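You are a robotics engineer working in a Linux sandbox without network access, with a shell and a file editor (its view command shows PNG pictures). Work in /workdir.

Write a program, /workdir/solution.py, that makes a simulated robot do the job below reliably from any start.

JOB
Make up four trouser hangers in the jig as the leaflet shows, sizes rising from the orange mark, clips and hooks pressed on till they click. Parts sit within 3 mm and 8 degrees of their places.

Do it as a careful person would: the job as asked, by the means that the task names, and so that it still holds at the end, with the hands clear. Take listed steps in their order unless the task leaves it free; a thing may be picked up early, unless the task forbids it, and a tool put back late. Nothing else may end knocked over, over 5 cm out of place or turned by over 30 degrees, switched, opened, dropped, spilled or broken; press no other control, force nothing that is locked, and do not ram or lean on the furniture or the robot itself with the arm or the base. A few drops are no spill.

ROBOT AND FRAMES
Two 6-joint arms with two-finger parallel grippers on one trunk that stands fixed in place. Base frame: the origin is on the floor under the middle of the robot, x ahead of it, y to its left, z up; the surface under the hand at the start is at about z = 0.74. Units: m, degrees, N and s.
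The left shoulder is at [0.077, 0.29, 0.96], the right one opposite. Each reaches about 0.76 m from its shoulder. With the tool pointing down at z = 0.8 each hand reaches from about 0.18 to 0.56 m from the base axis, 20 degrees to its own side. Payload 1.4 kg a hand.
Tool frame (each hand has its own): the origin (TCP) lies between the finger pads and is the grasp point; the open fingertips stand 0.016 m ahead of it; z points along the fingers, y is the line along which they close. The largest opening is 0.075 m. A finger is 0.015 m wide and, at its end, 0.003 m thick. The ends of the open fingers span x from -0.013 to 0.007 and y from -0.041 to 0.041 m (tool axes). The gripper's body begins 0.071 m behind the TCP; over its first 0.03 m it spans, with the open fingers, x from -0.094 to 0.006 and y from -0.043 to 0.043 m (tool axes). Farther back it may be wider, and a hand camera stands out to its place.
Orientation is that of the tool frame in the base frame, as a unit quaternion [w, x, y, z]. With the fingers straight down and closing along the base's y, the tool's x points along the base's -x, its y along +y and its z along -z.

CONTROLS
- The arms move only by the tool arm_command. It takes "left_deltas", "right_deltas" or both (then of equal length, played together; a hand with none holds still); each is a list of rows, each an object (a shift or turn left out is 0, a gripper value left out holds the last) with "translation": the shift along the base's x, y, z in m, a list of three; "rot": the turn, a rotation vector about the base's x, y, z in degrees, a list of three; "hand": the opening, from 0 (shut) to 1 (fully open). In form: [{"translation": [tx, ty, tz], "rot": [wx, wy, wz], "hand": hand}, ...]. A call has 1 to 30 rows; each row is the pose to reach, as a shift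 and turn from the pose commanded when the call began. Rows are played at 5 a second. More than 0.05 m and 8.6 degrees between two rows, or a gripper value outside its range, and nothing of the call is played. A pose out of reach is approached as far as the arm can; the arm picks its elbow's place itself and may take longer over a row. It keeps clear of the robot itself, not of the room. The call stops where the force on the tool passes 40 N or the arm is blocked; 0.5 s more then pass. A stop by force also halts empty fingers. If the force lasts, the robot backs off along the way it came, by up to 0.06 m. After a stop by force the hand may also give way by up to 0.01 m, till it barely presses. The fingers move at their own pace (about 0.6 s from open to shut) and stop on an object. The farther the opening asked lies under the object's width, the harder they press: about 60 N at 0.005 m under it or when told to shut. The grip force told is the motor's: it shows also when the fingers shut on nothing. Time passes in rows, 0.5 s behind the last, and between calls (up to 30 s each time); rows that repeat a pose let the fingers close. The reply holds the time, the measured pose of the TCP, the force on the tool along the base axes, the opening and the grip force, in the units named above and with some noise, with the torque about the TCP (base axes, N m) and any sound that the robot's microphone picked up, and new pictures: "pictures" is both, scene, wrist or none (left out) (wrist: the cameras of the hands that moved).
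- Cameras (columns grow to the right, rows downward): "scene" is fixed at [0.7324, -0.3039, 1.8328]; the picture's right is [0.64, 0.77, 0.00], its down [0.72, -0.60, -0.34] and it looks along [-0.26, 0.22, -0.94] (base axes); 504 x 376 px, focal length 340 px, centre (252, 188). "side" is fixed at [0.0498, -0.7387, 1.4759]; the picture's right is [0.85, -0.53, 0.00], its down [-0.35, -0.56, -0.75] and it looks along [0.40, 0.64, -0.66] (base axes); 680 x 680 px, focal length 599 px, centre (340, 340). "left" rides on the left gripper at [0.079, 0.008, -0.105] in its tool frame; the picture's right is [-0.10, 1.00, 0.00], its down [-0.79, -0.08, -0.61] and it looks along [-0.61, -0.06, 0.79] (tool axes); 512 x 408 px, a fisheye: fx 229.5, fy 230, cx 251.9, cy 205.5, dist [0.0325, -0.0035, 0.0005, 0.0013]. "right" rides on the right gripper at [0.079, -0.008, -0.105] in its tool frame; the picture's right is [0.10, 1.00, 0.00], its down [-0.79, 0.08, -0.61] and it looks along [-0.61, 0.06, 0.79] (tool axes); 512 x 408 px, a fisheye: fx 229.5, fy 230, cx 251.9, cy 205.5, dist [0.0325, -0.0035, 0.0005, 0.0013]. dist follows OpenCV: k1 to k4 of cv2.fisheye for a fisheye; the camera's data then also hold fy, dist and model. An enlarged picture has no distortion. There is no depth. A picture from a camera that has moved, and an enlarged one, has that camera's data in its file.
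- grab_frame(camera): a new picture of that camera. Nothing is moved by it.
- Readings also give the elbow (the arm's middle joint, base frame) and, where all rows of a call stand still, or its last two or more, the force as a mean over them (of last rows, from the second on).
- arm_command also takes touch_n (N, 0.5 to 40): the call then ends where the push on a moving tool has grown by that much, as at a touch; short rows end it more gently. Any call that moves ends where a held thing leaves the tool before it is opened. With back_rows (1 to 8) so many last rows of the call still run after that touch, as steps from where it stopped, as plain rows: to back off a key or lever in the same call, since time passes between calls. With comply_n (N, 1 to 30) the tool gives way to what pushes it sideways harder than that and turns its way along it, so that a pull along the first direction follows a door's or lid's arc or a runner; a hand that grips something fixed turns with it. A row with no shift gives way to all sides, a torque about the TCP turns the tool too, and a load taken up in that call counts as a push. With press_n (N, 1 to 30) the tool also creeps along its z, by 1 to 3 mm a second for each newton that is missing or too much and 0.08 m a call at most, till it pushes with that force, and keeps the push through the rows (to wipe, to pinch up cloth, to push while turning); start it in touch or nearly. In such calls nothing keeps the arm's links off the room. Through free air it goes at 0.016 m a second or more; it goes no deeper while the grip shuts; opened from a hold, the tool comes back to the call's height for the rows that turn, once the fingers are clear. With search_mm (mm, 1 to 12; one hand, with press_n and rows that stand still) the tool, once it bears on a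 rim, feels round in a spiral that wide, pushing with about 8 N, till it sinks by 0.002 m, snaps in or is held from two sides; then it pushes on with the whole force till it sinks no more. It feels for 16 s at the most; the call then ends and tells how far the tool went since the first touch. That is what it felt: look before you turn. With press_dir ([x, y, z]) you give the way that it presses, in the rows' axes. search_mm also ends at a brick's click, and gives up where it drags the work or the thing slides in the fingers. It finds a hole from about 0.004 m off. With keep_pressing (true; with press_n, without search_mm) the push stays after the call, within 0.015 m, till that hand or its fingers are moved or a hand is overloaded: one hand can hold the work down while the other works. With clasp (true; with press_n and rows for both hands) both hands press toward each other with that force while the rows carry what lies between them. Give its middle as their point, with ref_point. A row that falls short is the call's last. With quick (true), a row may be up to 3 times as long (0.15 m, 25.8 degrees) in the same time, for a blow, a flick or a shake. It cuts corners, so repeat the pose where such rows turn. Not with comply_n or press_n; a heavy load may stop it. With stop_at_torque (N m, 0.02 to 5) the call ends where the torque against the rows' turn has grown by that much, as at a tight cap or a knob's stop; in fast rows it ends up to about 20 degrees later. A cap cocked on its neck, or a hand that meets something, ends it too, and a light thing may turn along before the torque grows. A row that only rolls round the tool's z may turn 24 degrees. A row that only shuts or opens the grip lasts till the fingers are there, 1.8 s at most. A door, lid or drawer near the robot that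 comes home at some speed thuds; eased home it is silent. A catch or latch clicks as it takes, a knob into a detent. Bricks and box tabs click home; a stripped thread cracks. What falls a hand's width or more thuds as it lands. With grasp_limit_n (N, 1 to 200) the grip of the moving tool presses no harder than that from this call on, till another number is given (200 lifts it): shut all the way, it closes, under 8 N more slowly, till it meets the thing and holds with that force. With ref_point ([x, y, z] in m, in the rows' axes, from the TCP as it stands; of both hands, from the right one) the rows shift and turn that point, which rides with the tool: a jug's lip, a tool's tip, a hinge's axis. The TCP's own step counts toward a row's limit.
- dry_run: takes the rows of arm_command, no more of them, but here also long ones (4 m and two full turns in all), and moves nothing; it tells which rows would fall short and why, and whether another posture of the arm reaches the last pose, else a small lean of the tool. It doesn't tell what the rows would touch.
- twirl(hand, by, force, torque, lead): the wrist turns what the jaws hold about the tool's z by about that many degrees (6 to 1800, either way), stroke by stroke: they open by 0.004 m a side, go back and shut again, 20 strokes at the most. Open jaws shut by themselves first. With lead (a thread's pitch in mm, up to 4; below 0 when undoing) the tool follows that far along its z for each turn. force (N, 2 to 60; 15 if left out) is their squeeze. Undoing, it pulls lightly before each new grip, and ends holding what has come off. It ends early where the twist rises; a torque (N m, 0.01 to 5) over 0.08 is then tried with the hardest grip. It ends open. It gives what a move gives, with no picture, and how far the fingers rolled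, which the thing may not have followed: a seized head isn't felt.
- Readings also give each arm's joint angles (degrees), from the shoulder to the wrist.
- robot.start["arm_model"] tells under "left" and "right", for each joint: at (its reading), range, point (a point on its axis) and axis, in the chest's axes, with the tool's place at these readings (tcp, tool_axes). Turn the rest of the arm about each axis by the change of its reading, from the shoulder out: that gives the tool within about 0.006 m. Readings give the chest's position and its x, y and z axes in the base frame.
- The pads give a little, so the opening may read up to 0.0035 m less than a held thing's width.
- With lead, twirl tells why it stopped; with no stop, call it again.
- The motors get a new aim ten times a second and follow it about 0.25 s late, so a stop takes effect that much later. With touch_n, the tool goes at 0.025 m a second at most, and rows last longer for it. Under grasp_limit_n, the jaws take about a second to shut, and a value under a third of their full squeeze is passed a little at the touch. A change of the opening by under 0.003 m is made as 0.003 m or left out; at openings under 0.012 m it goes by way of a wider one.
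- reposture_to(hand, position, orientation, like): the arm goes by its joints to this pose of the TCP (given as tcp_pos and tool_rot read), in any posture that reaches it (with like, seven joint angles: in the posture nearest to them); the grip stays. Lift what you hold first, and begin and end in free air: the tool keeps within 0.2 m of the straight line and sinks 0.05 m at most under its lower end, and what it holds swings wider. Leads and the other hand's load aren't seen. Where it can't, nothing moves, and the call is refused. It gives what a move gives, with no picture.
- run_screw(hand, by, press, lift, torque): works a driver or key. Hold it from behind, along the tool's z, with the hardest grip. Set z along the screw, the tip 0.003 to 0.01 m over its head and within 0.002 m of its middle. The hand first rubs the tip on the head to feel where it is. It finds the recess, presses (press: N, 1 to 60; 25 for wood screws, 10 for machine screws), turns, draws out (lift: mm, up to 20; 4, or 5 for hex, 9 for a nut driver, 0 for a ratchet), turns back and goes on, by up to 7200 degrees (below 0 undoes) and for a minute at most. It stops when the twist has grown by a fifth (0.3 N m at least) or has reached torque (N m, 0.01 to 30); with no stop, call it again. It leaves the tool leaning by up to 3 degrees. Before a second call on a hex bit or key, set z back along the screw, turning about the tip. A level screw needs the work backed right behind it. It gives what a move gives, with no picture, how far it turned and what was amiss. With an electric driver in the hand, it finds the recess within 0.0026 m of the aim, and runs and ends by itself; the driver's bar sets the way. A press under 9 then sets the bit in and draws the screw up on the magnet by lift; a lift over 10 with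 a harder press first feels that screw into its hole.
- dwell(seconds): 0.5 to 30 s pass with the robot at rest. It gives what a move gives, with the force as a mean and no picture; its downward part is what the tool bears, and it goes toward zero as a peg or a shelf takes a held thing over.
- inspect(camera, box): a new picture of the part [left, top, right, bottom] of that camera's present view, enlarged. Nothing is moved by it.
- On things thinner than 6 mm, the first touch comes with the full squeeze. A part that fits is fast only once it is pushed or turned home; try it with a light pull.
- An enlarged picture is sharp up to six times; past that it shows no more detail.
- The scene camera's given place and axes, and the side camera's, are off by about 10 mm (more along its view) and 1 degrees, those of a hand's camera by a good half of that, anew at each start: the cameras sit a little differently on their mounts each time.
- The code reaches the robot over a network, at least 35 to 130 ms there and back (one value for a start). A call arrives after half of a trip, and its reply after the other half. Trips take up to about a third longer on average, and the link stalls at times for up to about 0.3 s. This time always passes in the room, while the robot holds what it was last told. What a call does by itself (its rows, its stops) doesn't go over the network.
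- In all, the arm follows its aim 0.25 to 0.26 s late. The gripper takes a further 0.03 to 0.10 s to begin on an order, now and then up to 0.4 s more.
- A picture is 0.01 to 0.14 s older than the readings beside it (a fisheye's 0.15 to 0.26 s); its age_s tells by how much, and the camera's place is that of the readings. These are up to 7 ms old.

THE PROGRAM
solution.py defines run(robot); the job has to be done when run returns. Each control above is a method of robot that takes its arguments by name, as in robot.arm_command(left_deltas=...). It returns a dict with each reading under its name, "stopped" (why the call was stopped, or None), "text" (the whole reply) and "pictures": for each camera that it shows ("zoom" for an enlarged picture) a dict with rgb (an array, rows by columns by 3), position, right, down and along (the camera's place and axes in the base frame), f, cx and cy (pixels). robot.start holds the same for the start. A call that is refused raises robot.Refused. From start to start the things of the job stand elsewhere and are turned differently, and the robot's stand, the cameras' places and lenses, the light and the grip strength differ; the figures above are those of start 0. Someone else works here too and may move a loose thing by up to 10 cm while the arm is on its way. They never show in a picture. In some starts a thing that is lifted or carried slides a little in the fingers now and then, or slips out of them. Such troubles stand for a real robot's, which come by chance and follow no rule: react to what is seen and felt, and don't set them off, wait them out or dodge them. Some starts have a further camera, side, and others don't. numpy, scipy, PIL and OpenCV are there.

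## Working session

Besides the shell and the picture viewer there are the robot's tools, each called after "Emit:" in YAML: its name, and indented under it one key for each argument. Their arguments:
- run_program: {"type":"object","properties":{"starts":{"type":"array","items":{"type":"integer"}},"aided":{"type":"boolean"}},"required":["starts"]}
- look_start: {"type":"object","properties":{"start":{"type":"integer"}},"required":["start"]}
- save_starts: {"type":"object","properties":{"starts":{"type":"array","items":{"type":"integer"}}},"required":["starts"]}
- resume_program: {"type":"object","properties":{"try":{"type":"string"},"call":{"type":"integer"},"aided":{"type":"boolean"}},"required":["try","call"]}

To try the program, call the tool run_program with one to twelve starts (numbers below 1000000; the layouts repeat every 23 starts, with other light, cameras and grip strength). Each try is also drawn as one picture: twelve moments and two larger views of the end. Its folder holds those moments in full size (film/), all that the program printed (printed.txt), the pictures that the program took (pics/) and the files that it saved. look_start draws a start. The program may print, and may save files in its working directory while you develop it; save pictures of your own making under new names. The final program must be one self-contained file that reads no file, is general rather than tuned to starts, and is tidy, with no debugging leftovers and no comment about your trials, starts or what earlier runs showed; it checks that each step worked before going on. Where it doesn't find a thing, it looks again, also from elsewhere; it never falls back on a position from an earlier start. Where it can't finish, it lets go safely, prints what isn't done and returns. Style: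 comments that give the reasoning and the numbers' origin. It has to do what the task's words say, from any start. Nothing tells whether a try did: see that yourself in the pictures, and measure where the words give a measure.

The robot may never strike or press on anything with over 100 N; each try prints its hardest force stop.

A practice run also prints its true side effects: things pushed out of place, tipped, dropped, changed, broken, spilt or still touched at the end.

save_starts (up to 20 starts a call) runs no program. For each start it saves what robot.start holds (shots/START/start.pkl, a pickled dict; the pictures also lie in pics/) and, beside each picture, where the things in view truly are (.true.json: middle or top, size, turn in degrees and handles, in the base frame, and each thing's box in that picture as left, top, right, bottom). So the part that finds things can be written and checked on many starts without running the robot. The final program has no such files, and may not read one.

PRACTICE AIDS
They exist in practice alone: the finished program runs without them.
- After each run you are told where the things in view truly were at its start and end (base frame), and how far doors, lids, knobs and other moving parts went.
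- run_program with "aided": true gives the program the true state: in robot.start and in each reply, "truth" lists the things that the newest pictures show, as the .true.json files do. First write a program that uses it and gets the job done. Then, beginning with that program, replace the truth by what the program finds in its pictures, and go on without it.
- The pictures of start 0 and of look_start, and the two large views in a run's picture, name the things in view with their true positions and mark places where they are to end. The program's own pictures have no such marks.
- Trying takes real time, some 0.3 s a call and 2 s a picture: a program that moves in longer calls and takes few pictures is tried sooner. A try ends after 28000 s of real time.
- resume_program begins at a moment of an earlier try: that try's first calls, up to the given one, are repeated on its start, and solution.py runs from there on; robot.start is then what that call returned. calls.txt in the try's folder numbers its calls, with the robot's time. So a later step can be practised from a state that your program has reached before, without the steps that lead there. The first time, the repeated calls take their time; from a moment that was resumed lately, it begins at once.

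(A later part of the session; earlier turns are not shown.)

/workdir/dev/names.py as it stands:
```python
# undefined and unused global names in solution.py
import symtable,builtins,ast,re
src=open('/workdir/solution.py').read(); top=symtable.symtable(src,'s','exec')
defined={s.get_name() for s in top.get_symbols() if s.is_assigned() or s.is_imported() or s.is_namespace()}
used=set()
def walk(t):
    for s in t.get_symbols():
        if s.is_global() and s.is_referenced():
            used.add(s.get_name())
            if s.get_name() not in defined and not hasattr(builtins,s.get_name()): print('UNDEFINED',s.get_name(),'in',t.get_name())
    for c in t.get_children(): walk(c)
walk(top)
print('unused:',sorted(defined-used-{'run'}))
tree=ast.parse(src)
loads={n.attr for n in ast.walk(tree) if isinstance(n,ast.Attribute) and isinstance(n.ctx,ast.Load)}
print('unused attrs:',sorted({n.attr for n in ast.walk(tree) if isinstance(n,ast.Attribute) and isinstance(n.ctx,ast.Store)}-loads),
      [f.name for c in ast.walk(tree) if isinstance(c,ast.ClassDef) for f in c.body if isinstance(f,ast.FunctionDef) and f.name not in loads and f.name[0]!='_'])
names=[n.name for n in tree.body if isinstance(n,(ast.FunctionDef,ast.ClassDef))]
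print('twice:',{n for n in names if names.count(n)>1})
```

```bash
cd /workdir && cat build.sh && wc -l src/*.py solution.py && grep -c TROUBLE runs/046_start*/out.txt
```

```text
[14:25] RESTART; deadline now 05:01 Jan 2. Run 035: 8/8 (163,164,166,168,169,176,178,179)
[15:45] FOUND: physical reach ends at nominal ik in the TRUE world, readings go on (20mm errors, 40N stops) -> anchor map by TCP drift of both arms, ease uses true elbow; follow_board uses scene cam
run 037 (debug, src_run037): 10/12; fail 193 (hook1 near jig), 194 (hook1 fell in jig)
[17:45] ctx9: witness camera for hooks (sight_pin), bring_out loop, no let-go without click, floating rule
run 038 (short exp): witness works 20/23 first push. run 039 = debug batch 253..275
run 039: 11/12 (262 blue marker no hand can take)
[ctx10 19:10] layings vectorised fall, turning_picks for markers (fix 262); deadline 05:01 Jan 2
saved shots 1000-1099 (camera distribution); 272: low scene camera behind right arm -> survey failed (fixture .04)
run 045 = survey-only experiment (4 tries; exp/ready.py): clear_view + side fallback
#!/bin/bash
cd /workdir; F=$(ls src/{kin,fit,parts,arm,survey,plan,route,cell,job,main}.py 2>/dev/null >/dev/null; for n in kin fit parts arm survey plan route cell job main; do [ -f src/$n.py ] && echo src/$n.py; done)
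if [ "$1" = final ]; then cat $F | grep -v '#D$' > solution.py; else cat $F exp/dbg.py $1 > solution.py; fi
python3 -c "import ast;ast.parse(open('solution.py').read())"
   255 src/arm.py
   408 src/cell.py
   252 src/fit.py
   213 src/job.py
   157 src/kin.py
   447 src/main.py
    82 src/parts.py
   367 src/plan.py
   184 src/route.py
   331 src/survey.py
  2757 solution.py
  5453 total
runs/046_start276/out.txt:9
runs/046_start277/out.txt:3
runs/046_start279/out.txt:7
runs/046_start281/out.txt:7
runs/046_start283/out.txt:3
runs/046_start284/out.txt:2
runs/046_start285/out.txt:8
runs/046_start291/out.txt:3
runs/046_start293/out.txt:3
runs/046_start294/out.txt:4
runs/046_start295/out.txt:4
runs/046_start296/out.txt:2
```

```bash
cd /workdir && grep -h TROUBLE runs/046_start*/out.txt | cut -c1-170 | sed 's/^ *[0-9.]* *[0-9.]* *//' | sed 's/[0-9]\+/N/g' | sort | uniq -c | sort -rn | head -30; ./build.sh final; python3 dev/names.py; wc -l solution.py; diff -rq src src_run046
```

```text
      4 cN pN TROUBLE a clip is not where it was pick<take_up<advance<fill_seats
      3 cN pN TROUBLE the hand did not get to its grasp close_on<pick<take_up<advance<fill_seats
      3 cN pN TROUBLE the fingers did not close on the part as planned close_on<pick<take_up<bring_out
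      3 cN pN TROUBLE the fingers did not close on the part as planned close_on<pick<take_up<advance<fill_seats
      3 cN pN TROUBLE no hand can take a hook as it lies take_up<bring_out
      3 cN pN TROUBLE no hand can take a clip as it lies take_up<advance<fill_seats
      3 cN pN TROUBLE a hook has turned in the fingers aim<fit<advance<fill_seats
      2 cN pN TROUBLE there is no free path travel<hand_over<advance<fill_seats
      2 cN pN TROUBLE the part is not seen in the other hand hand_over<advance<fill_seats
      2 cN pN TROUBLE the left arm was stopped (stopped in row N (left hand): the held thing left the tool; the commanded pose is now the measured one) follow<line<pick<take_
      2 cN pN TROUBLE the green marker is not well seated check_seat<fit<advance<fill_seats
      2 cN pN TROUBLE the fingers did not close on the part as planned close_on<hand_over<advance<fill_seats
      2 cN pN TROUBLE a green marker does not go in thread<fit<advance<fill_seats
      2 cN pN TROUBLE a clip is not where it was take_up<advance<fill_seats
      1 cN pN TROUBLE there is no free path travel<travel<lay_down<put_aside<bring_out
      1 cN pN TROUBLE the right arm was stopped (stopped in row N (right hand): the held thing left the tool; the commanded pose is now the measured one) follow<travel<hand_o
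      1 cN pN TROUBLE the right arm was stopped (stopped in row N (right hand): the held thing left the tool; the commanded pose is now the measured one) follow<travel<hand_
      1 cN pN TROUBLE the right arm was stopped (stopped in row N (right hand): the held thing left the tool; the commanded pose is now the measured one) follow<travel<fit<a
      1 cN pN TROUBLE the right arm was stopped (stopped in row N (right hand): the held thing left the tool; the commanded pose is now the measured one) follow<line<pick<take
      1 cN pN TROUBLE the red marker is not seen in its seat aim<fit<advance<fill_seats
      1 cN pN TROUBLE the left arm was stopped (stopped in row N (left hand): the held thing left the tool; the commanded pose is now the measured one) follow<travel<hand_ove
      1 cN pN TROUBLE the left arm was stopped (stopped in row N (left hand): the held thing left the tool; the commanded pose is now the measured one) follow<travel<hand_ov
      1 cN pN TROUBLE the bar N is not well seated check_seat<fit<advance<fill_seats
      1 cN pN TROUBLE no hand can take a bar as it lies take_up<advance<fill_seats
      1 cN pN TROUBLE a yellow marker is not where it was take_up<advance<fill_seats
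      1 cN pN TROUBLE a yellow marker has turned in the fingers aim<fit<advance<fill_seats
      1 cN pN TROUBLE a pin is not seen over its hole thread<fit<advance<fill_seats
      1 cN pN TROUBLE a hook had to be let go anyhow put_aside<advance<fill_seats
      1 cN pN TROUBLE a hook does not go in thread<fit<advance<fill_seats
      1 cN pN TROUBLE a clip is not where it was take_up<bring_out
unused: ['LOOP_R']
unused attrs: [] []
twice: set()
2658 solution.py
```

```bash
cd /workdir && sed -n 1,420p solution.py
```

```text
"""Makes up four trouser hangers in the jig, in the leaflet's order: bars, left clips, right clips, size markers, hooks.

The arms' readings are some millimetres and degrees off, while a hook's pin has half a millimetre of play. So the
program knows the shapes of the jig, the parts and its own fingers, and fits their edges to pictures: first to
calibrate each arm against the jig, then to see each part where it lies, in the fingers and in its seat.
A small planner chooses the grasps. A part that lies the wrong way goes from hand to hand, or is laid down anew.

Lengths are in metres and angles in radians, unless a name or a comment says mm or degrees. Poses are 4 x 4 matrices.
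"""
import contextlib
import functools
import itertools
import math
import time

import cv2
import numpy as np
from numpy.linalg import norm
from scipy.linalg import block_diag
from scipy.spatial import ConvexHull, cKDTree
from scipy.spatial.distance import cdist
from scipy.spatial.transform import Rotation

# ---------------------------------------------------------------- poses
DEG = math.pi / 180
X, Y, Z = np.eye(3)
UP = Z
DOWN = np.diag([-1.0, 1, -1])  # the tool's axes with the fingers straight down


def unit(v):
    return np.asarray(v) / (norm(v) + 1e-12)


def rot(v):
    return cv2.Rodrigues(np.asarray(v, float))[0]


def rx(a):
    c, s = math.cos(a), math.sin(a)
    return np.array([[1, 0, 0], [0, c, -s], [0, s, c]])


def ry(a):
    c, s = math.cos(a), math.sin(a)
    return np.array([[c, 0, s], [0, 1, 0], [-s, 0, c]])


def rz(a):
    c, s = math.cos(a), math.sin(a)
    return np.array([[c, -s, 0], [s, c, 0], [0, 0, 1]])


def pose(R=None, p=(0, 0, 0)):
    T = np.eye(4)
    if R is not None:
        T[:3, :3] = R
    T[:3, 3] = p
    return T


def inv(T):
    return pose(T[:3, :3].T, -T[:3, :3].T @ T[:3, 3])


def apply(T, points):
    return np.asarray(points) @ T[:3, :3].T + T[:3, 3]


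def shifted(T, by):
    T = T.copy()
    T[..., :3, 3] += by
    return T


def backed(T, distance):
    """A tool pose drawn back along its fingers."""
    return shifted(T, -distance * T[..., :3, 2])


def turned(T, R, about):
    return pose(R, about - R @ about) @ T


def nudged(T, d):
    """T shifted by d[:3] and turned on the spot by d[3:]."""
    return pose(rot(d[3:]) @ T[:3, :3], T[:3, 3] + d[:3])


def pose_error(A, B):
    """The nudge that takes pose B to pose A."""
    return np.r_[A[:3, 3] - B[:3, 3], Rotation.from_matrix(A[:3, :3] @ B[:3, :3].T).as_rotvec()]


def nearest(poses, T):
    return min(poses, key=lambda other: norm(other - T))


# ---------------------------------------------------------------- the arms' geometry
# The links' lengths and the joints' ranges (less two degrees) are those of robot.start['arm_model'].
BASE = {'left': np.array([0.06, 0.3, 0.96]), 'right': np.array([0.06, -0.3, 0.96])}
LOW = np.array([-140, -88, 17, -88, -88, -118]) * DEG
HIGH = np.array([140, 118, 175, 88, 88, 118]) * DEG


def joints_of(side, angles):
    """The six true joints among the seven that are read, counted alike for both arms."""
    s = -1 if side == 'left' else 1
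    return np.array([s * angles[0], angles[1], angles[3], angles[4], s * (angles[5] - 90), s * angles[6]]) * DEG


def chain(side, q):
    """A point on each joint's axis, the axes, and the tool's pose."""
    R1 = rz(q[0])
    p2 = BASE[side] + R1 @ [0.02, 0, 0]
    p3 = p2 + R1 @ ry(q[1]) @ [0, 0, 0.264]
    p4 = p3 + R1 @ ry(q[1] + q[2]) @ [-0.06, 0, 0.245]
    R4 = R1 @ ry(q[1] + q[2] + q[3])
    p5 = p4 + R4 @ [0, 0, 0.074]
    R = R4 @ rx(q[4]) @ rz(q[5])
    return (np.array([BASE[side], p2, p3, p4, p5, p5]),
            np.array([R1[:, 2], R1[:, 1], R1[:, 1], R1[:, 1], R4[:, 0], R[:, 2]]),
            pose(R, p5 + R @ [0.044, 0, 0.1663]))


def fk(side, q):
    return chain(side, q)[2]


def ik(side, T):
    """The joint angles for one tool pose or an array of them; NaN where out of reach."""
    R = T[..., :3, :3]
    w = T[..., :3, 3] - R @ [0.044, 0, 0.1663] - BASE[side]
    head = np.arctan2(w[..., 1], w[..., 0])
    c, s = np.cos(head)[..., None], np.sin(head)[..., None]
    ahead, aside = c * R[..., 0, :] + s * R[..., 1, :], c * R[..., 1, :] - s * R[..., 0, :]
    pitch = np.arctan2(ahead[..., 2], R[..., 2, 2]) % (2 * math.pi)
    r = np.hypot(w[..., 0], w[..., 1]) - 0.02 - 0.074 * np.sin(pitch)
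    z = w[..., 2] - 0.074 * np.cos(pitch)
    upper, fore = 0.264, math.hypot(0.06, 0.245)
    bend = (r * r + z * z - upper ** 2 - fore ** 2) / (2 * upper * fore)
    bend = np.arccos(np.where(np.abs(bend) <= 1, bend, np.nan))
    shoulder = np.arctan2(r, z) - np.arctan2(fore * np.sin(bend), upper + fore * np.cos(bend))
    elbow = bend + math.atan2(0.06, 0.245)
    return np.stack([head, shoulder, elbow, pitch - shoulder - elbow, np.arcsin(np.clip(-aside[..., 2], -1, 1)),
                     np.arctan2(aside[..., 0], aside[..., 1])], -1)


def jacobian(side, q, point):
    points, axes, _ = chain(side, q)
    return np.cross(axes, point - points).T


def leeway(q):
    """How far postures are from the nearest joint limit, in degrees. A nearly straight elbow counts a quarter."""
    return np.nan_to_num(np.minimum((q - LOW) * [1, 1, 0.25, 1, 1, 1], HIGH - q).min(-1) / DEG, nan=-90)


# ---------------------------------------------------------------- shapes
def box(x, y, z):
    return [(a, b, c) for a in x for b in y for c in z]


def lathe(profile, sides=24, at=(0, 0)):
    turn = np.arange(sides) * 2 * math.pi / sides
    return [(at[0] + r * math.cos(a), at[1] + r * math.sin(a), z) for r, z in profile for a in turn]


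class Shape:
    """A rigid thing as a union of convex pieces (corner lists in mm), with points along its edges."""

    def __init__(self, pieces, step=1.0, fuzz=0.15):
        self.fuzz = fuzz / 1000
        self.pieces = [np.asarray(p, float) / 1000 for p in pieces]
        planes, rows = [], []
        for corners in self.pieces:
            hull = ConvexHull(corners)
            eq = hull.equations
            planes.append(eq[np.unique(eq.round(5) + 0.0, axis=0, return_index=True)[1]])
            for i, m in np.ndindex(hull.neighbors.shape):
                j = hull.neighbors[i, m]
                if i < j and eq[i, :3] @ eq[j, :3] < 0.9995:
                    a, b = corners[np.delete(hull.simplices[i], m)]
                    length = norm(b - a)
                    n = max(1, round(length * 1000 / step))
                    rows += [(*(a + (b - a) * (t + 0.5) / n), *((b - a) / length), *eq[i, :3], *eq[j, :3])
                             for t in range(n)]
        most = max(map(len, planes))
        self.planes = np.array([np.vstack([p] + [p[:1]] * (most - len(p))) for p in planes])
        self.corners = np.vstack(self.pieces)
        self.lows = np.array([p.min(0) for p in self.pieces])
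        self.highs = np.array([p.max(0) for p in self.pieces])
        # Where another piece covers one of an edge's two faces it is a joint and shows nothing.
        rows = np.array(rows)
        aside = 2e-4 * (rows[:, 6:9] - rows[:, 9:12])
        rows = rows[~(self.holds(rows[:, :3] + aside) | self.holds(rows[:, :3] - aside))]
        self.points, self.along = rows[:, :3], rows[:, 3:6]
        self.faces = rows[:, 6:12].reshape(-1, 2, 3)
        self.sharp = (self.faces[:, 0] * self.faces[:, 1]).sum(1) < 0.72
        self.telltale = np.ones(len(rows), bool)

    def holds(self, points):
        inside = np.zeros(len(points), bool)
        for planes in self.planes:
            inside |= (points @ planes[:, :3].T + planes[:, 3]).max(1) < -1e-6
        return inside

    def first_hit(self, eye, points, shrink=0.0):
        """Where each ray from the eye first meets the shape (1: at its point, inf: never)."""
        rays = points - eye
        rays = np.where(np.abs(rays) < 1e-9, 1e-9, rays)
        a = (self.lows - eye)[None] / rays[:, None]
        b = (self.highs - eye)[None] / rays[:, None]
        ray, piece = np.nonzero(np.minimum(a, b).max(2) <= np.maximum(a, b).min(2))
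        room = (-(self.planes[..., :3] @ eye + self.planes[..., 3]) - shrink)[piece]
        rate = np.einsum('nfk,nk->nf', self.planes[piece, :, :3], rays[ray])
        rate = np.where(np.abs(rate) < 1e-12, 1e-12, rate)
        enter = np.where(rate < 0, room / rate, -np.inf).max(1)
        leave = np.where(rate > 0, room / rate, np.inf).min(1)
        hit = (enter < leave) & (enter > 0)
        first = np.full(len(points), np.inf)
        np.minimum.at(first, ray[hit], enter[hit])
        return first


# ---------------------------------------------------------------- fitting shapes to pictures
class Thing:
    """A shape (or a camera) at a pose T, with the covariance of a shift and a turn in world axes."""

    def __init__(self, shape, T, cov=None):
        self.shape, self.T = shape, T
        self.cov = np.zeros((6, 6)) if cov is None else cov


def spread(mm, degrees, axes=np.eye(3)):
    """A pose covariance from standard deviations along and about the given axes."""
    A = block_diag(axes * np.asarray(mm) / 1000, axes * np.asarray(degrees) * DEG)
    return A @ A.T


def hidden_by(screens, eye, points):
    out = np.zeros(len(points), bool)
    for screen in screens:
        back = inv(screen.T)
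        out |= screen.shape.first_hit(apply(back, eye), apply(back, points), 3e-4) < 0.995
    return out


class View(Thing):
    """An enlarged picture: a pinhole camera whose pixel centres lie at half coordinates."""

    def __init__(self, picture, T, cov=None):
        super().__init__(None, T, cov)
        self.f, self.centre = picture['f'], np.array([picture['cx'], picture['cy']]) - 0.5
        self.raw = np.asarray(picture['rgb'], np.float32)
        self.rgb = cv2.GaussianBlur(self.raw, (0, 0), 0.9)
        self.size = np.array(self.rgb.shape[1::-1])
        self.dx = cv2.Sobel(self.rgb, -1, 1, 0, scale=1 / 8)
        self.dy = cv2.Sobel(self.rgb, -1, 0, 1, scale=1 / 8)
        self.grain = float(np.median(np.abs(self.dx.mean(2)))) + 0.05
        self.screens = []

    def project(self, points):
        c = apply(inv(self.T), points)
        return self.centre + self.f * c[..., :2] / np.maximum(c[..., 2:], 1e-4)

    def inside(self, pixels, margin=3):
        return np.all((pixels > margin) & (pixels < self.size - 1 - margin), -1)

    def sample(self, image, pixels):
        pixels = np.asarray(pixels, np.float32)
        if pixels.ndim == 2:
            return self.sample(image, pixels[None])[0]
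        return cv2.remap(image, pixels[..., 0], pixels[..., 1], cv2.INTER_LINEAR, borderMode=cv2.BORDER_REPLICATE)

    def hidden(self, points, but=None):
        return hidden_by([screen for screen in self.screens if screen is not but], self.T[:3, 3], points)

    def edges(self, thing, most):
        """Visible edge points of a thing: place, outward normal of the sight plane, is it outline."""
        s, eye = thing.shape, apply(inv(thing.T), self.T[:3, 3])
        facing = np.einsum('esk,ek->es', s.faces, eye - s.points) > 0
        ids = np.nonzero((facing[:, 0] != facing[:, 1]) | (facing.all(1) & s.sharp))[0]
        ids = ids[self.inside(self.project(apply(thing.T, s.points[ids])))]
        ids = thinned(ids, 2 * most)
        sight = s.points[ids] - eye
        far = norm(sight, axis=1)
        out = np.cross(s.along[ids], sight)
        across = norm(out, axis=1) + 1e-12
        out *= (np.where((out * s.faces[ids].sum(1)).sum(1) < 0, -1, 1) / across)[:, None]
        points = apply(thing.T, s.points[ids])
        seen = (s.first_hit(eye, s.points[ids], 5e-5) > 1 - 3e-4 / far) & (across > 0.3 * far)
        keep = thinned(np.nonzero(seen & ~self.hidden(points, thing))[0], most)
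        outline = np.isinf(s.first_hit(eye, s.points[ids[keep]] + 4e-4 * out[keep]))
        return points[keep], out[keep] @ thing.T[:3, :3].T, outline, ids[keep]

    def steps_across(self, pixels, normals, reach, outline, likeness, keep=6):
        """The strongest colour steps along each normal: their offsets in pixels, and weights 0..1."""
        offsets = np.arange(-reach - 3, reach + 4)
        line = pixels[:, None] + offsets[None, :, None] * normals[:, None]
        dx, dy, rgb = (self.sample(image, line) for image in (self.dx, self.dy, self.rgb))
        nx, ny = normals[:, 0, None, None], normals[:, 1, None, None]
        across = np.sqrt(((dx * nx + dy * ny) ** 2).mean(2))
        along = ((dy * nx - dx * ny) ** 2).mean(2)[:, 3:-3]
        a, b, c = across[:, 2:-4], across[:, 3:-3], across[:, 4:-2]
        # A real edge is a narrow peak; a shadow's soft border is as steep three pixels off.
        narrow = np.maximum(b - 0.7 * np.minimum(across[:, :-6], across[:, 6:]), 0) ** 2
        floor = (4 * self.grain + 0.012 * rgb[:, 3:-3].mean(2)) ** 2
        weight = narrow / (narrow + floor) * (b * b / (b * b + along + 1e-9)) ** 5
        weight *= (b >= a) & (b > c) & self.inside(line[:, 3:-3], 1)
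        if likeness:
            like = likeness(rgb[:, 1:-5], rgb[:, 5:-1])
            weight *= np.where(outline[:, None], like, 0.6)
        place = offsets[3:-3] + np.clip(0.5 * (a - c) / np.minimum(a - 2 * b + c, -1e-6), -0.5, 0.5)
        best = np.argsort(-weight, 1)[:, :keep]
        return np.take_along_axis(place, best, 1), np.take_along_axis(weight, best, 1)


def thinned(ids, most):
    return ids if len(ids) <= most else ids[np.linspace(0, len(ids) - 1, most).astype(int)]


class Fit:
    """A Kalman filter over the poses of some things and cameras, fed with edges in pictures."""

    DRAWS = np.random.default_rng(0).normal(size=(1500, 6)) * np.linspace(0, 1, 1500)[:, None] ** 0.2 * 1.4

    def __init__(self, *things):
        self.things = list(things)
        self.cov = block_diag(*(t.cov for t in things))

    def observe(self, view, thing, likeness=None, need=0.35, most=260):
        """Match the thing's edges in the view. Gives the share found; under `need` nothing changes."""
        before = [t.T for t in self.things]
        state, quality, self.support = np.zeros(len(self.cov)), 0.0, 0.0
        slots = [self.things.index(t) if t in self.things else None for t in (view, thing)]
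        for attempt in range(3):
            points, out, outline, ids = view.edges(thing, most)
            if len(points) < 12:
                quality = 0.0
                break
            depth = (points - view.T[:3, 3]) @ view.T[:3, 2]
            normals = out @ view.T[:3, :2]
            flat = norm(normals, axis=1)
            scale = view.f / depth / flat
            J = np.zeros((len(points), len(state)))
            for slot, t, sign in zip(slots, (view, thing), (-1, 1)):
                if slot is not None:
                    rates = np.hstack([out, np.cross(points - t.T[:3, 3], out)])
                    J[:, 6 * slot:6 * slot + 6] = sign * scale[:, None] * rates
            # Only six directions of the state move this thing in this view: work in those, whitened.
            values, vectors = np.linalg.eigh(self.cov)
            root = vectors * np.sqrt(np.maximum(values, 0))
            basis = root @ np.linalg.svd(J @ root, full_matrices=False)[2][:6].T
            A = J @ basis
            doubt = np.percentile(norm(A, axis=1), 85)
            sigma = math.hypot(0.7, thing.shape.fuzz * np.median(scale))
            reach = int(np.clip(3 * doubt if attempt == 0 else 0, 4 * sigma + 3, 90))
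            place, weight = view.steps_across(view.project(points), normals / flat[:, None], reach, outline,
                                              likeness, 3 + reach // 8)
            place = place + (J @ state)[:, None]
            share = min(1.0, 40 / len(points))
            if attempt == 0:
                blur = max(sigma, doubt / 3)
                tries = self.best_draws(A, place, weight, blur, share, reach)
                blurs = np.geomspace(blur, sigma, 9)
            else:
                tries = np.linalg.lstsq(A, J @ state, rcond=1e-9)[0][None]
                blurs = np.geomspace(2 * sigma, sigma, 5)
            z, found, trust = self.settle(tries, A, place, weight, blurs, share)
            moved = np.abs(A @ z - J @ state).max()
            state = basis @ z
            quality = float(found[outline].mean() if likeness and outline.sum() > 11 else found.mean())
            for k, t in enumerate(self.things):
                t.T = nudged(before[k], state[6 * k:6 * k + 6])
            if moved < 2 and (attempt or reach < 12):
                break
        if quality < need:
            for t, T in zip(self.things, before):
                t.T = T
            return quality
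        left = np.linalg.inv(np.eye(6) + A.T @ (A * trust[:, None]))
        self.cov = self.cov - basis @ (np.eye(6) - left) @ basis.T
        self.support = found[thing.shape.telltale[ids]].sum() / (thing.shape.telltale[ids].sum() + 2)
        for k, t in enumerate(self.things):
            t.cov = self.cov[6 * k:6 * k + 6, 6 * k:6 * k + 6]
        return quality

    def best_draws(self, A, place, weight, blur, share, reach):
        """Of many poses drawn from the prior, those whose edges lie best on the picture's."""
        grid = np.arange(-reach - 1, reach + 2)
        table = np.log(0.15 + (weight[..., None] * np.exp(-0.5 * ((grid - place[..., None]) / blur) ** 2)).max(1))
        cells = np.clip(np.rint(self.DRAWS @ A.T).astype(int) + reach + 1, 0, len(grid) - 1)
        score = share * table[np.arange(len(A)), cells].sum(1) - 0.25 * (self.DRAWS ** 2).sum(1)
        return self.DRAWS[np.r_[0, np.argsort(-score)[:19]]]

    @staticmethod
    def settle(tries, A, place, weight, blurs, share):
        """Soft matching with a shrinking tolerance from each try; gives the best outcome."""
        for blur in [*blurs, blurs[-1], blurs[-1]]:
            near = weight * np.exp(-0.5 * ((place - (tries @ A.T)[..., None]) / (1.3 * blur)) ** 2)
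            total = near.sum(2) + 1e-9
            trust = share * total / (total + 0.15) / blur ** 2
            H = np.eye(6) + (A.T * trust[:, None]) @ A
            tries = np.linalg.solve(H, ((trust * (near * place).sum(2) / total) @ A)[..., None])[..., 0]
        found = near.max(2)
        k = np.argmax(share * np.log(0.15 + found).sum(1) - 0.5 * (tries ** 2).sum(1))
        return tries[k], found[k], trust[k]

# ---------------------------------------------------------------- the parts, in mm
def jig_pieces():
    pieces = [box((-115, 115), (-130, 130), (0, 4)), box((-115.2, -101), (-70, 70), (0, 4.3))]
    gaps = [-118.85, -90, -30, 30, 90, 118.85]
    for s in (-1, 1):
        pieces.append(box((-115, 115), (s * 110, s * 130), (4, 41)))
        pieces.append([(x, s * y, z) for x in (-115, 115)
                       for y, z in ((120.6, 41), (130, 41), (130, 52), (122.7, 52), (120.6, 48.6))])
        pieces += [box((a + 3.85, b - 3.85), (s * 110, s * 120.6), (41, 48.6))
                   + box((a + 5.85, b - 5.85), (s * 110, s * 120.6), (52,)) for a, b in zip(gaps, gaps[1:])]
    return pieces
```

```bash
cd /workdir && sed -n 420,760p solution.py
```

```text
    return pieces


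SOCKETS = [(95, 187 + 66 * k) for k in range(4)]
PEGS = [(x, -190 - 62 * k) for x in (-55, -135) for k in range(4)]


def board_pieces():
    """The board that the jig is fixed to, with its holders for hooks, clips and bars."""
    return ([box((-190, 150), (-430, 430), (-10, 0))]
            + [lathe([(r, 0), (r, z)], 16, at) for at in SOCKETS for r, z in ((7.8, 15.7), (2.6, 16))]
            + [box((x - 3, x + 3), (y - 12, y + 12), (0, 18)) for x, y in PEGS]
            + [box((x + s * 4.5, x + s * 9.5), (y - 5.5, y + 5.5), (0, 10))
               for x in range(-145, 12, 52) for y in (245, 335) for s in (-1, 1)])


def bar_pieces(sides=24):
    bumps = [[(x, s * at + y, z) for x in (-3.6, 3.6) for y, z in ((-3.5, 17.5), (0, 22.5), (3.5, 17.5))]
             for s in (-1, 1) for at in (60.5, 89.5)]
    return [box((-3.45, 3.45), (-119.8, 119.8), (0.7, 17.5)), lathe([(10, 3.7), (10, 21.1)], sides),
            lathe([(5.9, 21.1), (5.9, 38)], sides), lathe([(2.5, 37), (2.5, 38.25)], 12)] + bumps


def clip_pieces():
    pieces = [box((-8.1, 8.1), (-11, 11), (41, 45))]
    jaw, tab = ((6, 0), (8.1, 0), (8.1, 41), (4, 41), (4, 4.4)), ((4.6, 45), (8.1, 45), (9.5, 55.7), (6.9, 56))
    for s in (-1, 1):
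        for profile in jaw, tab:
            pieces.append([(s * x, y, z) for y in (-11, 11) for x, z in profile])
        pieces.append(box((s * 8.1, s * 8.7), (-4, 4), (20, 44)))
    return pieces


def marker_pieces(sides=24):
    return [lathe([(11, 0), (11, 16)], sides), lathe([(6.4, -0.25), (6.4, 16.25)], sides)]


LOOP_Z, LOOP_R = 72.7, 20.3
WIRE = np.array([(0, 30.3), (0, 45.9)] + [(-LOOP_R * math.cos(a), LOOP_Z + LOOP_R * math.sin(a))
                                        for a in np.linspace(-71, 200, 15) * DEG])


def hook_pieces(sides=24):
    runs = np.diff(WIRE, axis=0)
    runs /= norm(runs, axis=1)[:, None]
    mitres = np.vstack([runs[:1], runs]) + np.vstack([runs, runs[-1:]])
    mitres *= 2 / (mitres * mitres).sum(1)[:, None]
    rings = [[(a, y + b * v, z - b * u) for a, b, _ in lathe([(1.6, 0)], sides // 2)]
             for (y, z), (u, v) in zip(WIRE, mitres)]
    return [lathe([(1.3, 0), (2, 1.2), (2, 14)], sides // 2), lathe([(7.5, 14), (7.5, 27.3), (3.8, 30.3)], sides)] + \
        [a + b for a, b in zip(rings, rings[1:])]


def finger_pieces(s):
    """The finger on side s of the tool, with its pad in the plane y = 0."""
    sections = ((14.5, -5.5, 0, 2.9), (-11.4, -26.9, 0.5, 7.5), (-37.8, -51.4, 2.5, 17.9), (-53, -98, 3.5, 23),
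                (-71, -98, 4, 24))
    levels = [box((back, 7), (s * inner, s * outer), (z,)) for z, back, inner, outer in sections]
    return [a + b for a, b in zip(levels, levels[1:])]


JIG, BAR, CLIP = Shape(jig_pieces() + board_pieces(), 2.5), Shape(bar_pieces()), Shape(clip_pieces(), 0.8)
MARKER, HOOK = Shape(marker_pieces(), 0.7), Shape(hook_pieces(), fuzz=0.45)
# A clip's outline is nearly the same end for end: only its steel spring and its bridge tell which is the top.
CLIP.telltale = cKDTree(CLIP.points).query(CLIP.points * [1, 1, -1] + [0, 0, 0.056])[0] > 0.002
JIG_CORNERS = np.array(box((-115, 115), (-130, 130), (0, 52))) / 1000
WALLS = Shape([box((-115, 115), (s * 110, s * 130), (0, 50)) for s in (-1, 1)], 50)
FINGERS = [Shape(finger_pieces(s)) for s in (-1, 1)]
# The plate that the arms stand on, as it hides the table's near edge from the hand cameras.
PLATE = Shape([box((-100, 175), (-480, 480), (790, 862))], 50)
PALM = Shape([box((-97, 7), (-44, 44), (-90, -64))], 6)

# ---------------------------------------------------------------- cameras and arms
def camera_pose(picture):
    u, _, v = np.linalg.svd(np.array([picture['right'], picture['down'], picture['along']]).T)
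    return pose(u @ v, picture['position'])


class Trouble(Exception):
    """A step did not work out."""


class DeadEnd(Exception):
    """The job cannot be finished."""


class Link:
    """The robot, with its newest readings."""

    def __init__(self, robot):
        self.robot, self.read, self.lenses = robot, dict(robot.start), robot.start['pictures']
        self.clicks = 0

    def call(self, name, **arguments):
        try:
            reply = getattr(self.robot, name)(**arguments)
        except self.robot.Refused as refusal:
            raise Trouble(f'the robot refused a call ({refusal})') from None
        self.read.update(reply)
        # A part snaps as it goes home, and pops if it comes off again.
        heard = ' '.join(line for line in reply['text'].split('\n') if line.startswith('heard'))
        self.clicks += heard.count('snap') + heard.count('click') - heard.count('pop')
        return reply

    def enlarge(self, camera, T, points, margin):
        """A picture of the points and a margin round them, from the camera thought to be at T."""
        lens = self.lenses[camera]
        c = apply(inv(T), np.atleast_2d(points))
        far = norm(c, axis=1)[:, None]
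        sideways = np.cross(c, [0, 1, 0]) / far
        c = np.vstack([c + s * margin * d for s in (-1, 1) for d in (sideways, np.cross(c, sideways) / far)])
        if 'dist' in lens:
            r = np.hypot(c[:, 0], c[:, 1]) + 1e-9
            angle = np.minimum(np.arctan2(r, c[:, 2]), 62 * DEG)
            flat = c[:, :2] * (angle * (1 + lens['dist'][0] * angle ** 2) / r)[:, None]
            # An enlarged picture is rectified, so the corners of a wide one would take up most of it.
            flat = np.clip(flat, [-0.62, -0.8], [0.62, 0.7])
        else:
            flat = c[:, :2] / c[:, 2:]
        pixels = flat * lens['f'] + [lens['cx'], lens['cy']]
        size = np.array(lens['rgb'].shape[1::-1])
        low = np.clip(np.floor(pixels.min(0)), 0, size - 30)
        high = np.clip(np.ceil(pixels.max(0)), low + 30, size)
        return self.call('inspect', camera=camera, box=[int(v) for v in (*low, *high)])['pictures']['zoom']


class Arm:
    STIFFNESS = np.array([330, 435, 370, 14, 14, 14])
    # Unknowns: camera shift and turn on its mount, joint zeros, sag of four joints, shift of the base.
    DOUBT = np.r_[[0.005] * 3, [0.4 * DEG] * 3, np.array([1.5, 1, 1, 2.5, 2.5, 3]) * DEG,
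                  np.array([0.06, 0.15, 0.3, 0.3]) * DEG, 0.02, 0.02, 0.004, 0.7 * DEG, 0.7 * DEG]

    def __init__(self, link, side):
        self.link, self.side = link, side
        self.errors, self.errors_cov = np.zeros(len(self.DOUBT)), np.diag(self.DOUBT ** 2)
        self.nominal_mount = inv(self.reading()[1]) @ camera_pose(link.lenses[side])
        self.load = self.held = self.balance = None

    def get(self, name):
        return self.link.read[f'{self.side}_{name}']

    def reading(self):
        """Joint angles and tool pose as read. The position is told more finely than the angles."""
        q = joints_of(self.side, self.get('joint angles'))
        return q, pose(fk(self.side, q)[:3, :3], self.get('tcp_pos'))

    def bent(self, q, errors):
        """How far the joints truly are from their readings: a zero error, and sag under the links' weight."""
        points, axes, T = chain(self.side, q)
        centres = np.array([*(points[1:4] + points[2:5]) / 2, apply(T, [-0.044, 0, -0.11])])
        weights = -9.81 * np.array([1.5, 1.0, 0.5, 1.1])
        levers = np.array([weights[j:] @ (centres[j:] - points[j + 1]) for j in range(4)])
        torques = axes[1:5, 0] * levers[:, 1] - axes[1:5, 1] * levers[:, 0]
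        return errors[6:12] + np.r_[0, errors[12:16] * torques, 0]

    def footing(self, errors):
        return pose(rot([*errors[19:], 0]), BASE[self.side] + errors[16:19]) @ pose(None, -BASE[self.side])

    def true_pose(self, q, errors=None):
        errors = self.errors if errors is None else errors
        return self.footing(errors) @ fk(self.side, q + self.bent(q, errors))

    def tool(self, errors=None):
        q, T = self.reading()
        true = self.true_pose(q, errors)
        true[:3, 3] += T[:3, 3] - fk(self.side, q)[:3, 3]
        return true

    def mount(self, errors=None):
        return nudged(self.nominal_mount, (self.errors if errors is None else errors)[:6])

    def camera(self, errors=None):
        return self.tool(errors) @ self.mount(errors)

    def posture(self, T):
        """Roughly the readings at which the tool is at T, for one pose or many."""
        return ik(self.side, inv(self.footing(self.errors)) @ T) - self.errors[6:12]

    def ease(self, *poses):
        """The least leeway at these poses. The true elbow may be straight a centimetre before its reading is."""
        postures = np.array([self.posture(T) for T in poses])
        postures[..., 2] = np.minimum(postures[..., 2], ik(self.side, np.array(poses))[..., 2])
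        return leeway(postures).min(0)

    def drift(self):
        """How far the tool seems to be from its reading when it points down in the middle of its half of the table."""
        q = ik(self.side, pose(DOWN, (0.4, 0.2 if self.side == 'left' else -0.2, 0.8)))
        return (self.true_pose(q) - fk(self.side, q))[:3, 3]

    def joints_for(self, T):
        """The readings at which the tool truly is at T."""
        q = self.posture(T)
        if leeway(q) < -3:
            raise Trouble('a pose is out of reach')
        return np.clip(q + self.errors[6:12] - self.bent(q, self.errors), LOW, HIGH)

    def slope(self, predict, errors):
        here = predict(errors)
        return np.array([pose_error(predict(errors + d), here) for d in 1e-4 * np.eye(len(errors))]).T / 1e-4

    def learn(self, predict, seen, cov):
        """Kalman update of the arm's errors from one measured pose."""
        errors = self.errors
        for _ in range(2):
            H = self.slope(predict, errors)
            gain = self.errors_cov @ H.T @ np.linalg.inv(H @ self.errors_cov @ H.T + cov)
            errors = self.errors + gain @ (pose_error(seen, predict(errors)) + H @ (errors - self.errors))
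        self.errors, self.errors_cov = errors, self.errors_cov - gain @ H @ self.errors_cov

    def hand_things(self, T):
        half = self.get('finger_gap') / 2
        return [Thing(shape, T @ pose(None, (0, y, 0))) for shape, y in zip([*FINGERS, PALM], (-half, half, 0))]

    def look(self, points, margin, cov=None):
        """A picture is a quarter of a second old, so it only counts if the hand is at rest."""
        for _ in range(3):
            T = self.camera()
            time.sleep(0.3)
            picture = self.link.enlarge(self.side, T, points, margin)
            if norm(pose_error(self.camera(), T) * np.repeat([1, 0.2], 3)) < 0.0007:
                break
        view = View(picture, T, spread(1.0, 0.25) if cov is None else cov)
        view.screens, view.balance = [*self.hand_things(self.tool()), Thing(PLATE, np.eye(4))], self.balance
        return view

    def send(self, poses, origin, opening=None, **options):
        """Play poses (as read) as rows, which count from `origin`. Tells what kept the arm back, if anything."""
        hand = {} if opening is None else {'hand': float(np.clip(opening / 0.075, 0, 1))}
        rows = [{'translation': d[:3].tolist(), 'rot': (d[3:] / DEG).tolist(), **hand}
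                for d in (pose_error(T, origin) for T in poses)]
        reply = self.link.call('arm_command', **{self.side + '_deltas': rows}, **options)
        return reply['stopped'] or ('a pose is out of reach' if 'out of reach' in reply['text'] else None)

    def follow(self, waypoints, pace=1.0, **options):
        """Go through joint readings, in rows of at most 36 mm and 7 degrees times `pace`, easing in and out."""
        q, origin = self.reading()
        fine = [origin]
        for goal in waypoints:
            n = int(np.abs(goal - q).max() / DEG) + 1
            fine += [fk(self.side, q + (goal - q) * (k + 1) / n) for k in range(n)]
            q = goal
        moves = np.array([pose_error(b, a) for a, b in zip(fine, fine[1:])])
        cost = np.maximum(norm(moves[:, :3], axis=1) / 0.036, norm(moves[:, 3:], axis=1) / (7 * DEG))
        total = np.r_[0, np.cumsum(cost + 1e-9)]
        n = int(total[-1] / pace) + (3 if total[-1] > 0.15 else 1)
        sizes = np.minimum(1, np.minimum(np.arange(n) + 1, np.arange(n)[::-1] + 0.6) / 2)
        poses = []
        for at in np.cumsum(sizes) / sizes.sum() * total[-1]:
            k = min(np.searchsorted(total, at) - 1, len(moves) - 1)
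            poses.append(nudged(fine[k], moves[k] * (at - total[k]) / (total[k + 1] - total[k])))
        poses += poses[-1:] * (1 + (n > 8))
        for k in range(0, len(poses), 30):
            stopped = self.send(poses[k:k + 30], origin, **options)
            origin = poses[k:k + 30][-1]
            if stopped:
                raise Trouble(f'the {self.side} arm was stopped ({stopped})')

    def line(self, T, pace=0.35, **options):
        """Take the tool straight to the true pose T."""
        here = self.tool()
        d = pose_error(T, here)
        n = int(max(norm(d[:3]) / 0.008, norm(d[3:]) / (3 * DEG))) + 1
        waypoints = [self.joints_for(nudged(here, d * (k + 1) / n)) for k in range(n)]
        self.follow(waypoints, pace, **options)

    def reach(self, T):
        """Like `line`, but slowly and no farther than to a touch. Tells whether the way was free."""
        try:
            self.line(T, touch_n=15)
        except Trouble:
            return False
        return True

    def settle(self, T, within, tries=3):
        """Friction leaves the tool a millimetre or two off: send the rest until the readings agree."""
        goal = fk(self.side, self.joints_for(T))
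        for _ in range(tries):
            now = self.reading()[1]
            d = pose_error(goal, now)
            # Friction alone shows as up to 12 N; beyond that the tool bears on something.
            if norm(d[:3]) < within and norm(d[3:]) < DEG or norm(self.get('wrist_force')) > 12:
                break
            if self.send([nudged(now, d * np.repeat([0.9, 0.9 if norm(d[3:]) > 0.6 * DEG else 0], 3))], now):
                break

    def grip(self, opening, force=None, rows=1):
        now = self.reading()[1]
        self.send([now] * rows, now, opening, **({} if force is None else {'grasp_limit_n': force}))
        return self.get('finger_gap')

    def close(self, force):
        """Under 8 N the jaws close slowly, so they do not flick a light part away; then they squeeze."""
        self.grip(0, 6)
        return self.grip(0, force, rows=2)

    def feel(self):
        """Let the robot feel round for a hole under the held part. Its own search gets over the joints' friction."""
        now = self.reading()[1]
        self.send([now] * 3, now, press_n=3, search_mm=4, press_dir=[0, 0, -1])

    def give(self, q, point=(0, 0, 0)):
        """How far each joint's spring gives for each newton with which a point of the tool's frame pushes down."""
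        return jacobian(self.side, q, apply(fk(self.side, q), point)).T @ -UP / self.STIFFNESS

    def press(self, point):
        """Push straight down with a point of the tool's frame, ever harder, until something clicks.

        The wrist is so soft that a lower aim alone would swing the fingers sideways. So each joint is sent just as
        far ahead as its spring will give under the force. Play in the joints takes up a third of that again.
        Tells whether the point stayed put: play and give come to 7 mm a step at most, so more means that it slid off.
        """
        q, origin = self.reading()
        clicks, aims, force, step = self.link.clicks, [origin], 0, 0
        # The stiffest fit takes about 25 N, and at 40 N the robot stops by itself.
        while self.link.clicks == clicks and len(aims) < 16 and force < 32 and step < 0.01:
            aim, before = fk(self.side, q + 4 * len(aims) * self.give(q, point)), apply(self.reading()[1], point)
            if self.send([aim] * 2, aims[-1]):
                break
            aims.append(aim)
            force, step = self.get('wrist_force')[2], norm(apply(self.reading()[1], point) - before)
        # After a stop the robot has taken the aim back itself.
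        if not self.link.read['stopped']:
            self.send(aims[:0:-1] or aims, aims[-1])
        return step < 0.01

# ---------------------------------------------------------------- finding things from above
BOARD_TOP, TABLE_TOP = 0.749, 0.739


def ramp(value, zero, one):
    return np.clip((value - zero) / (one - zero), 0, 1)


def tints(rgb):
    """Log ratios red/green and green/blue, which light and shade leave alone."""
    logs = np.log(np.maximum(rgb, 0) + 6)
    return logs[..., 0] - logs[..., 1], logs[..., 1] - logs[..., 2]


def from_above(views, frame, half, pixel):
    """Pictures from one spot as a single one that looks straight down on a rectangle about `frame`.
```

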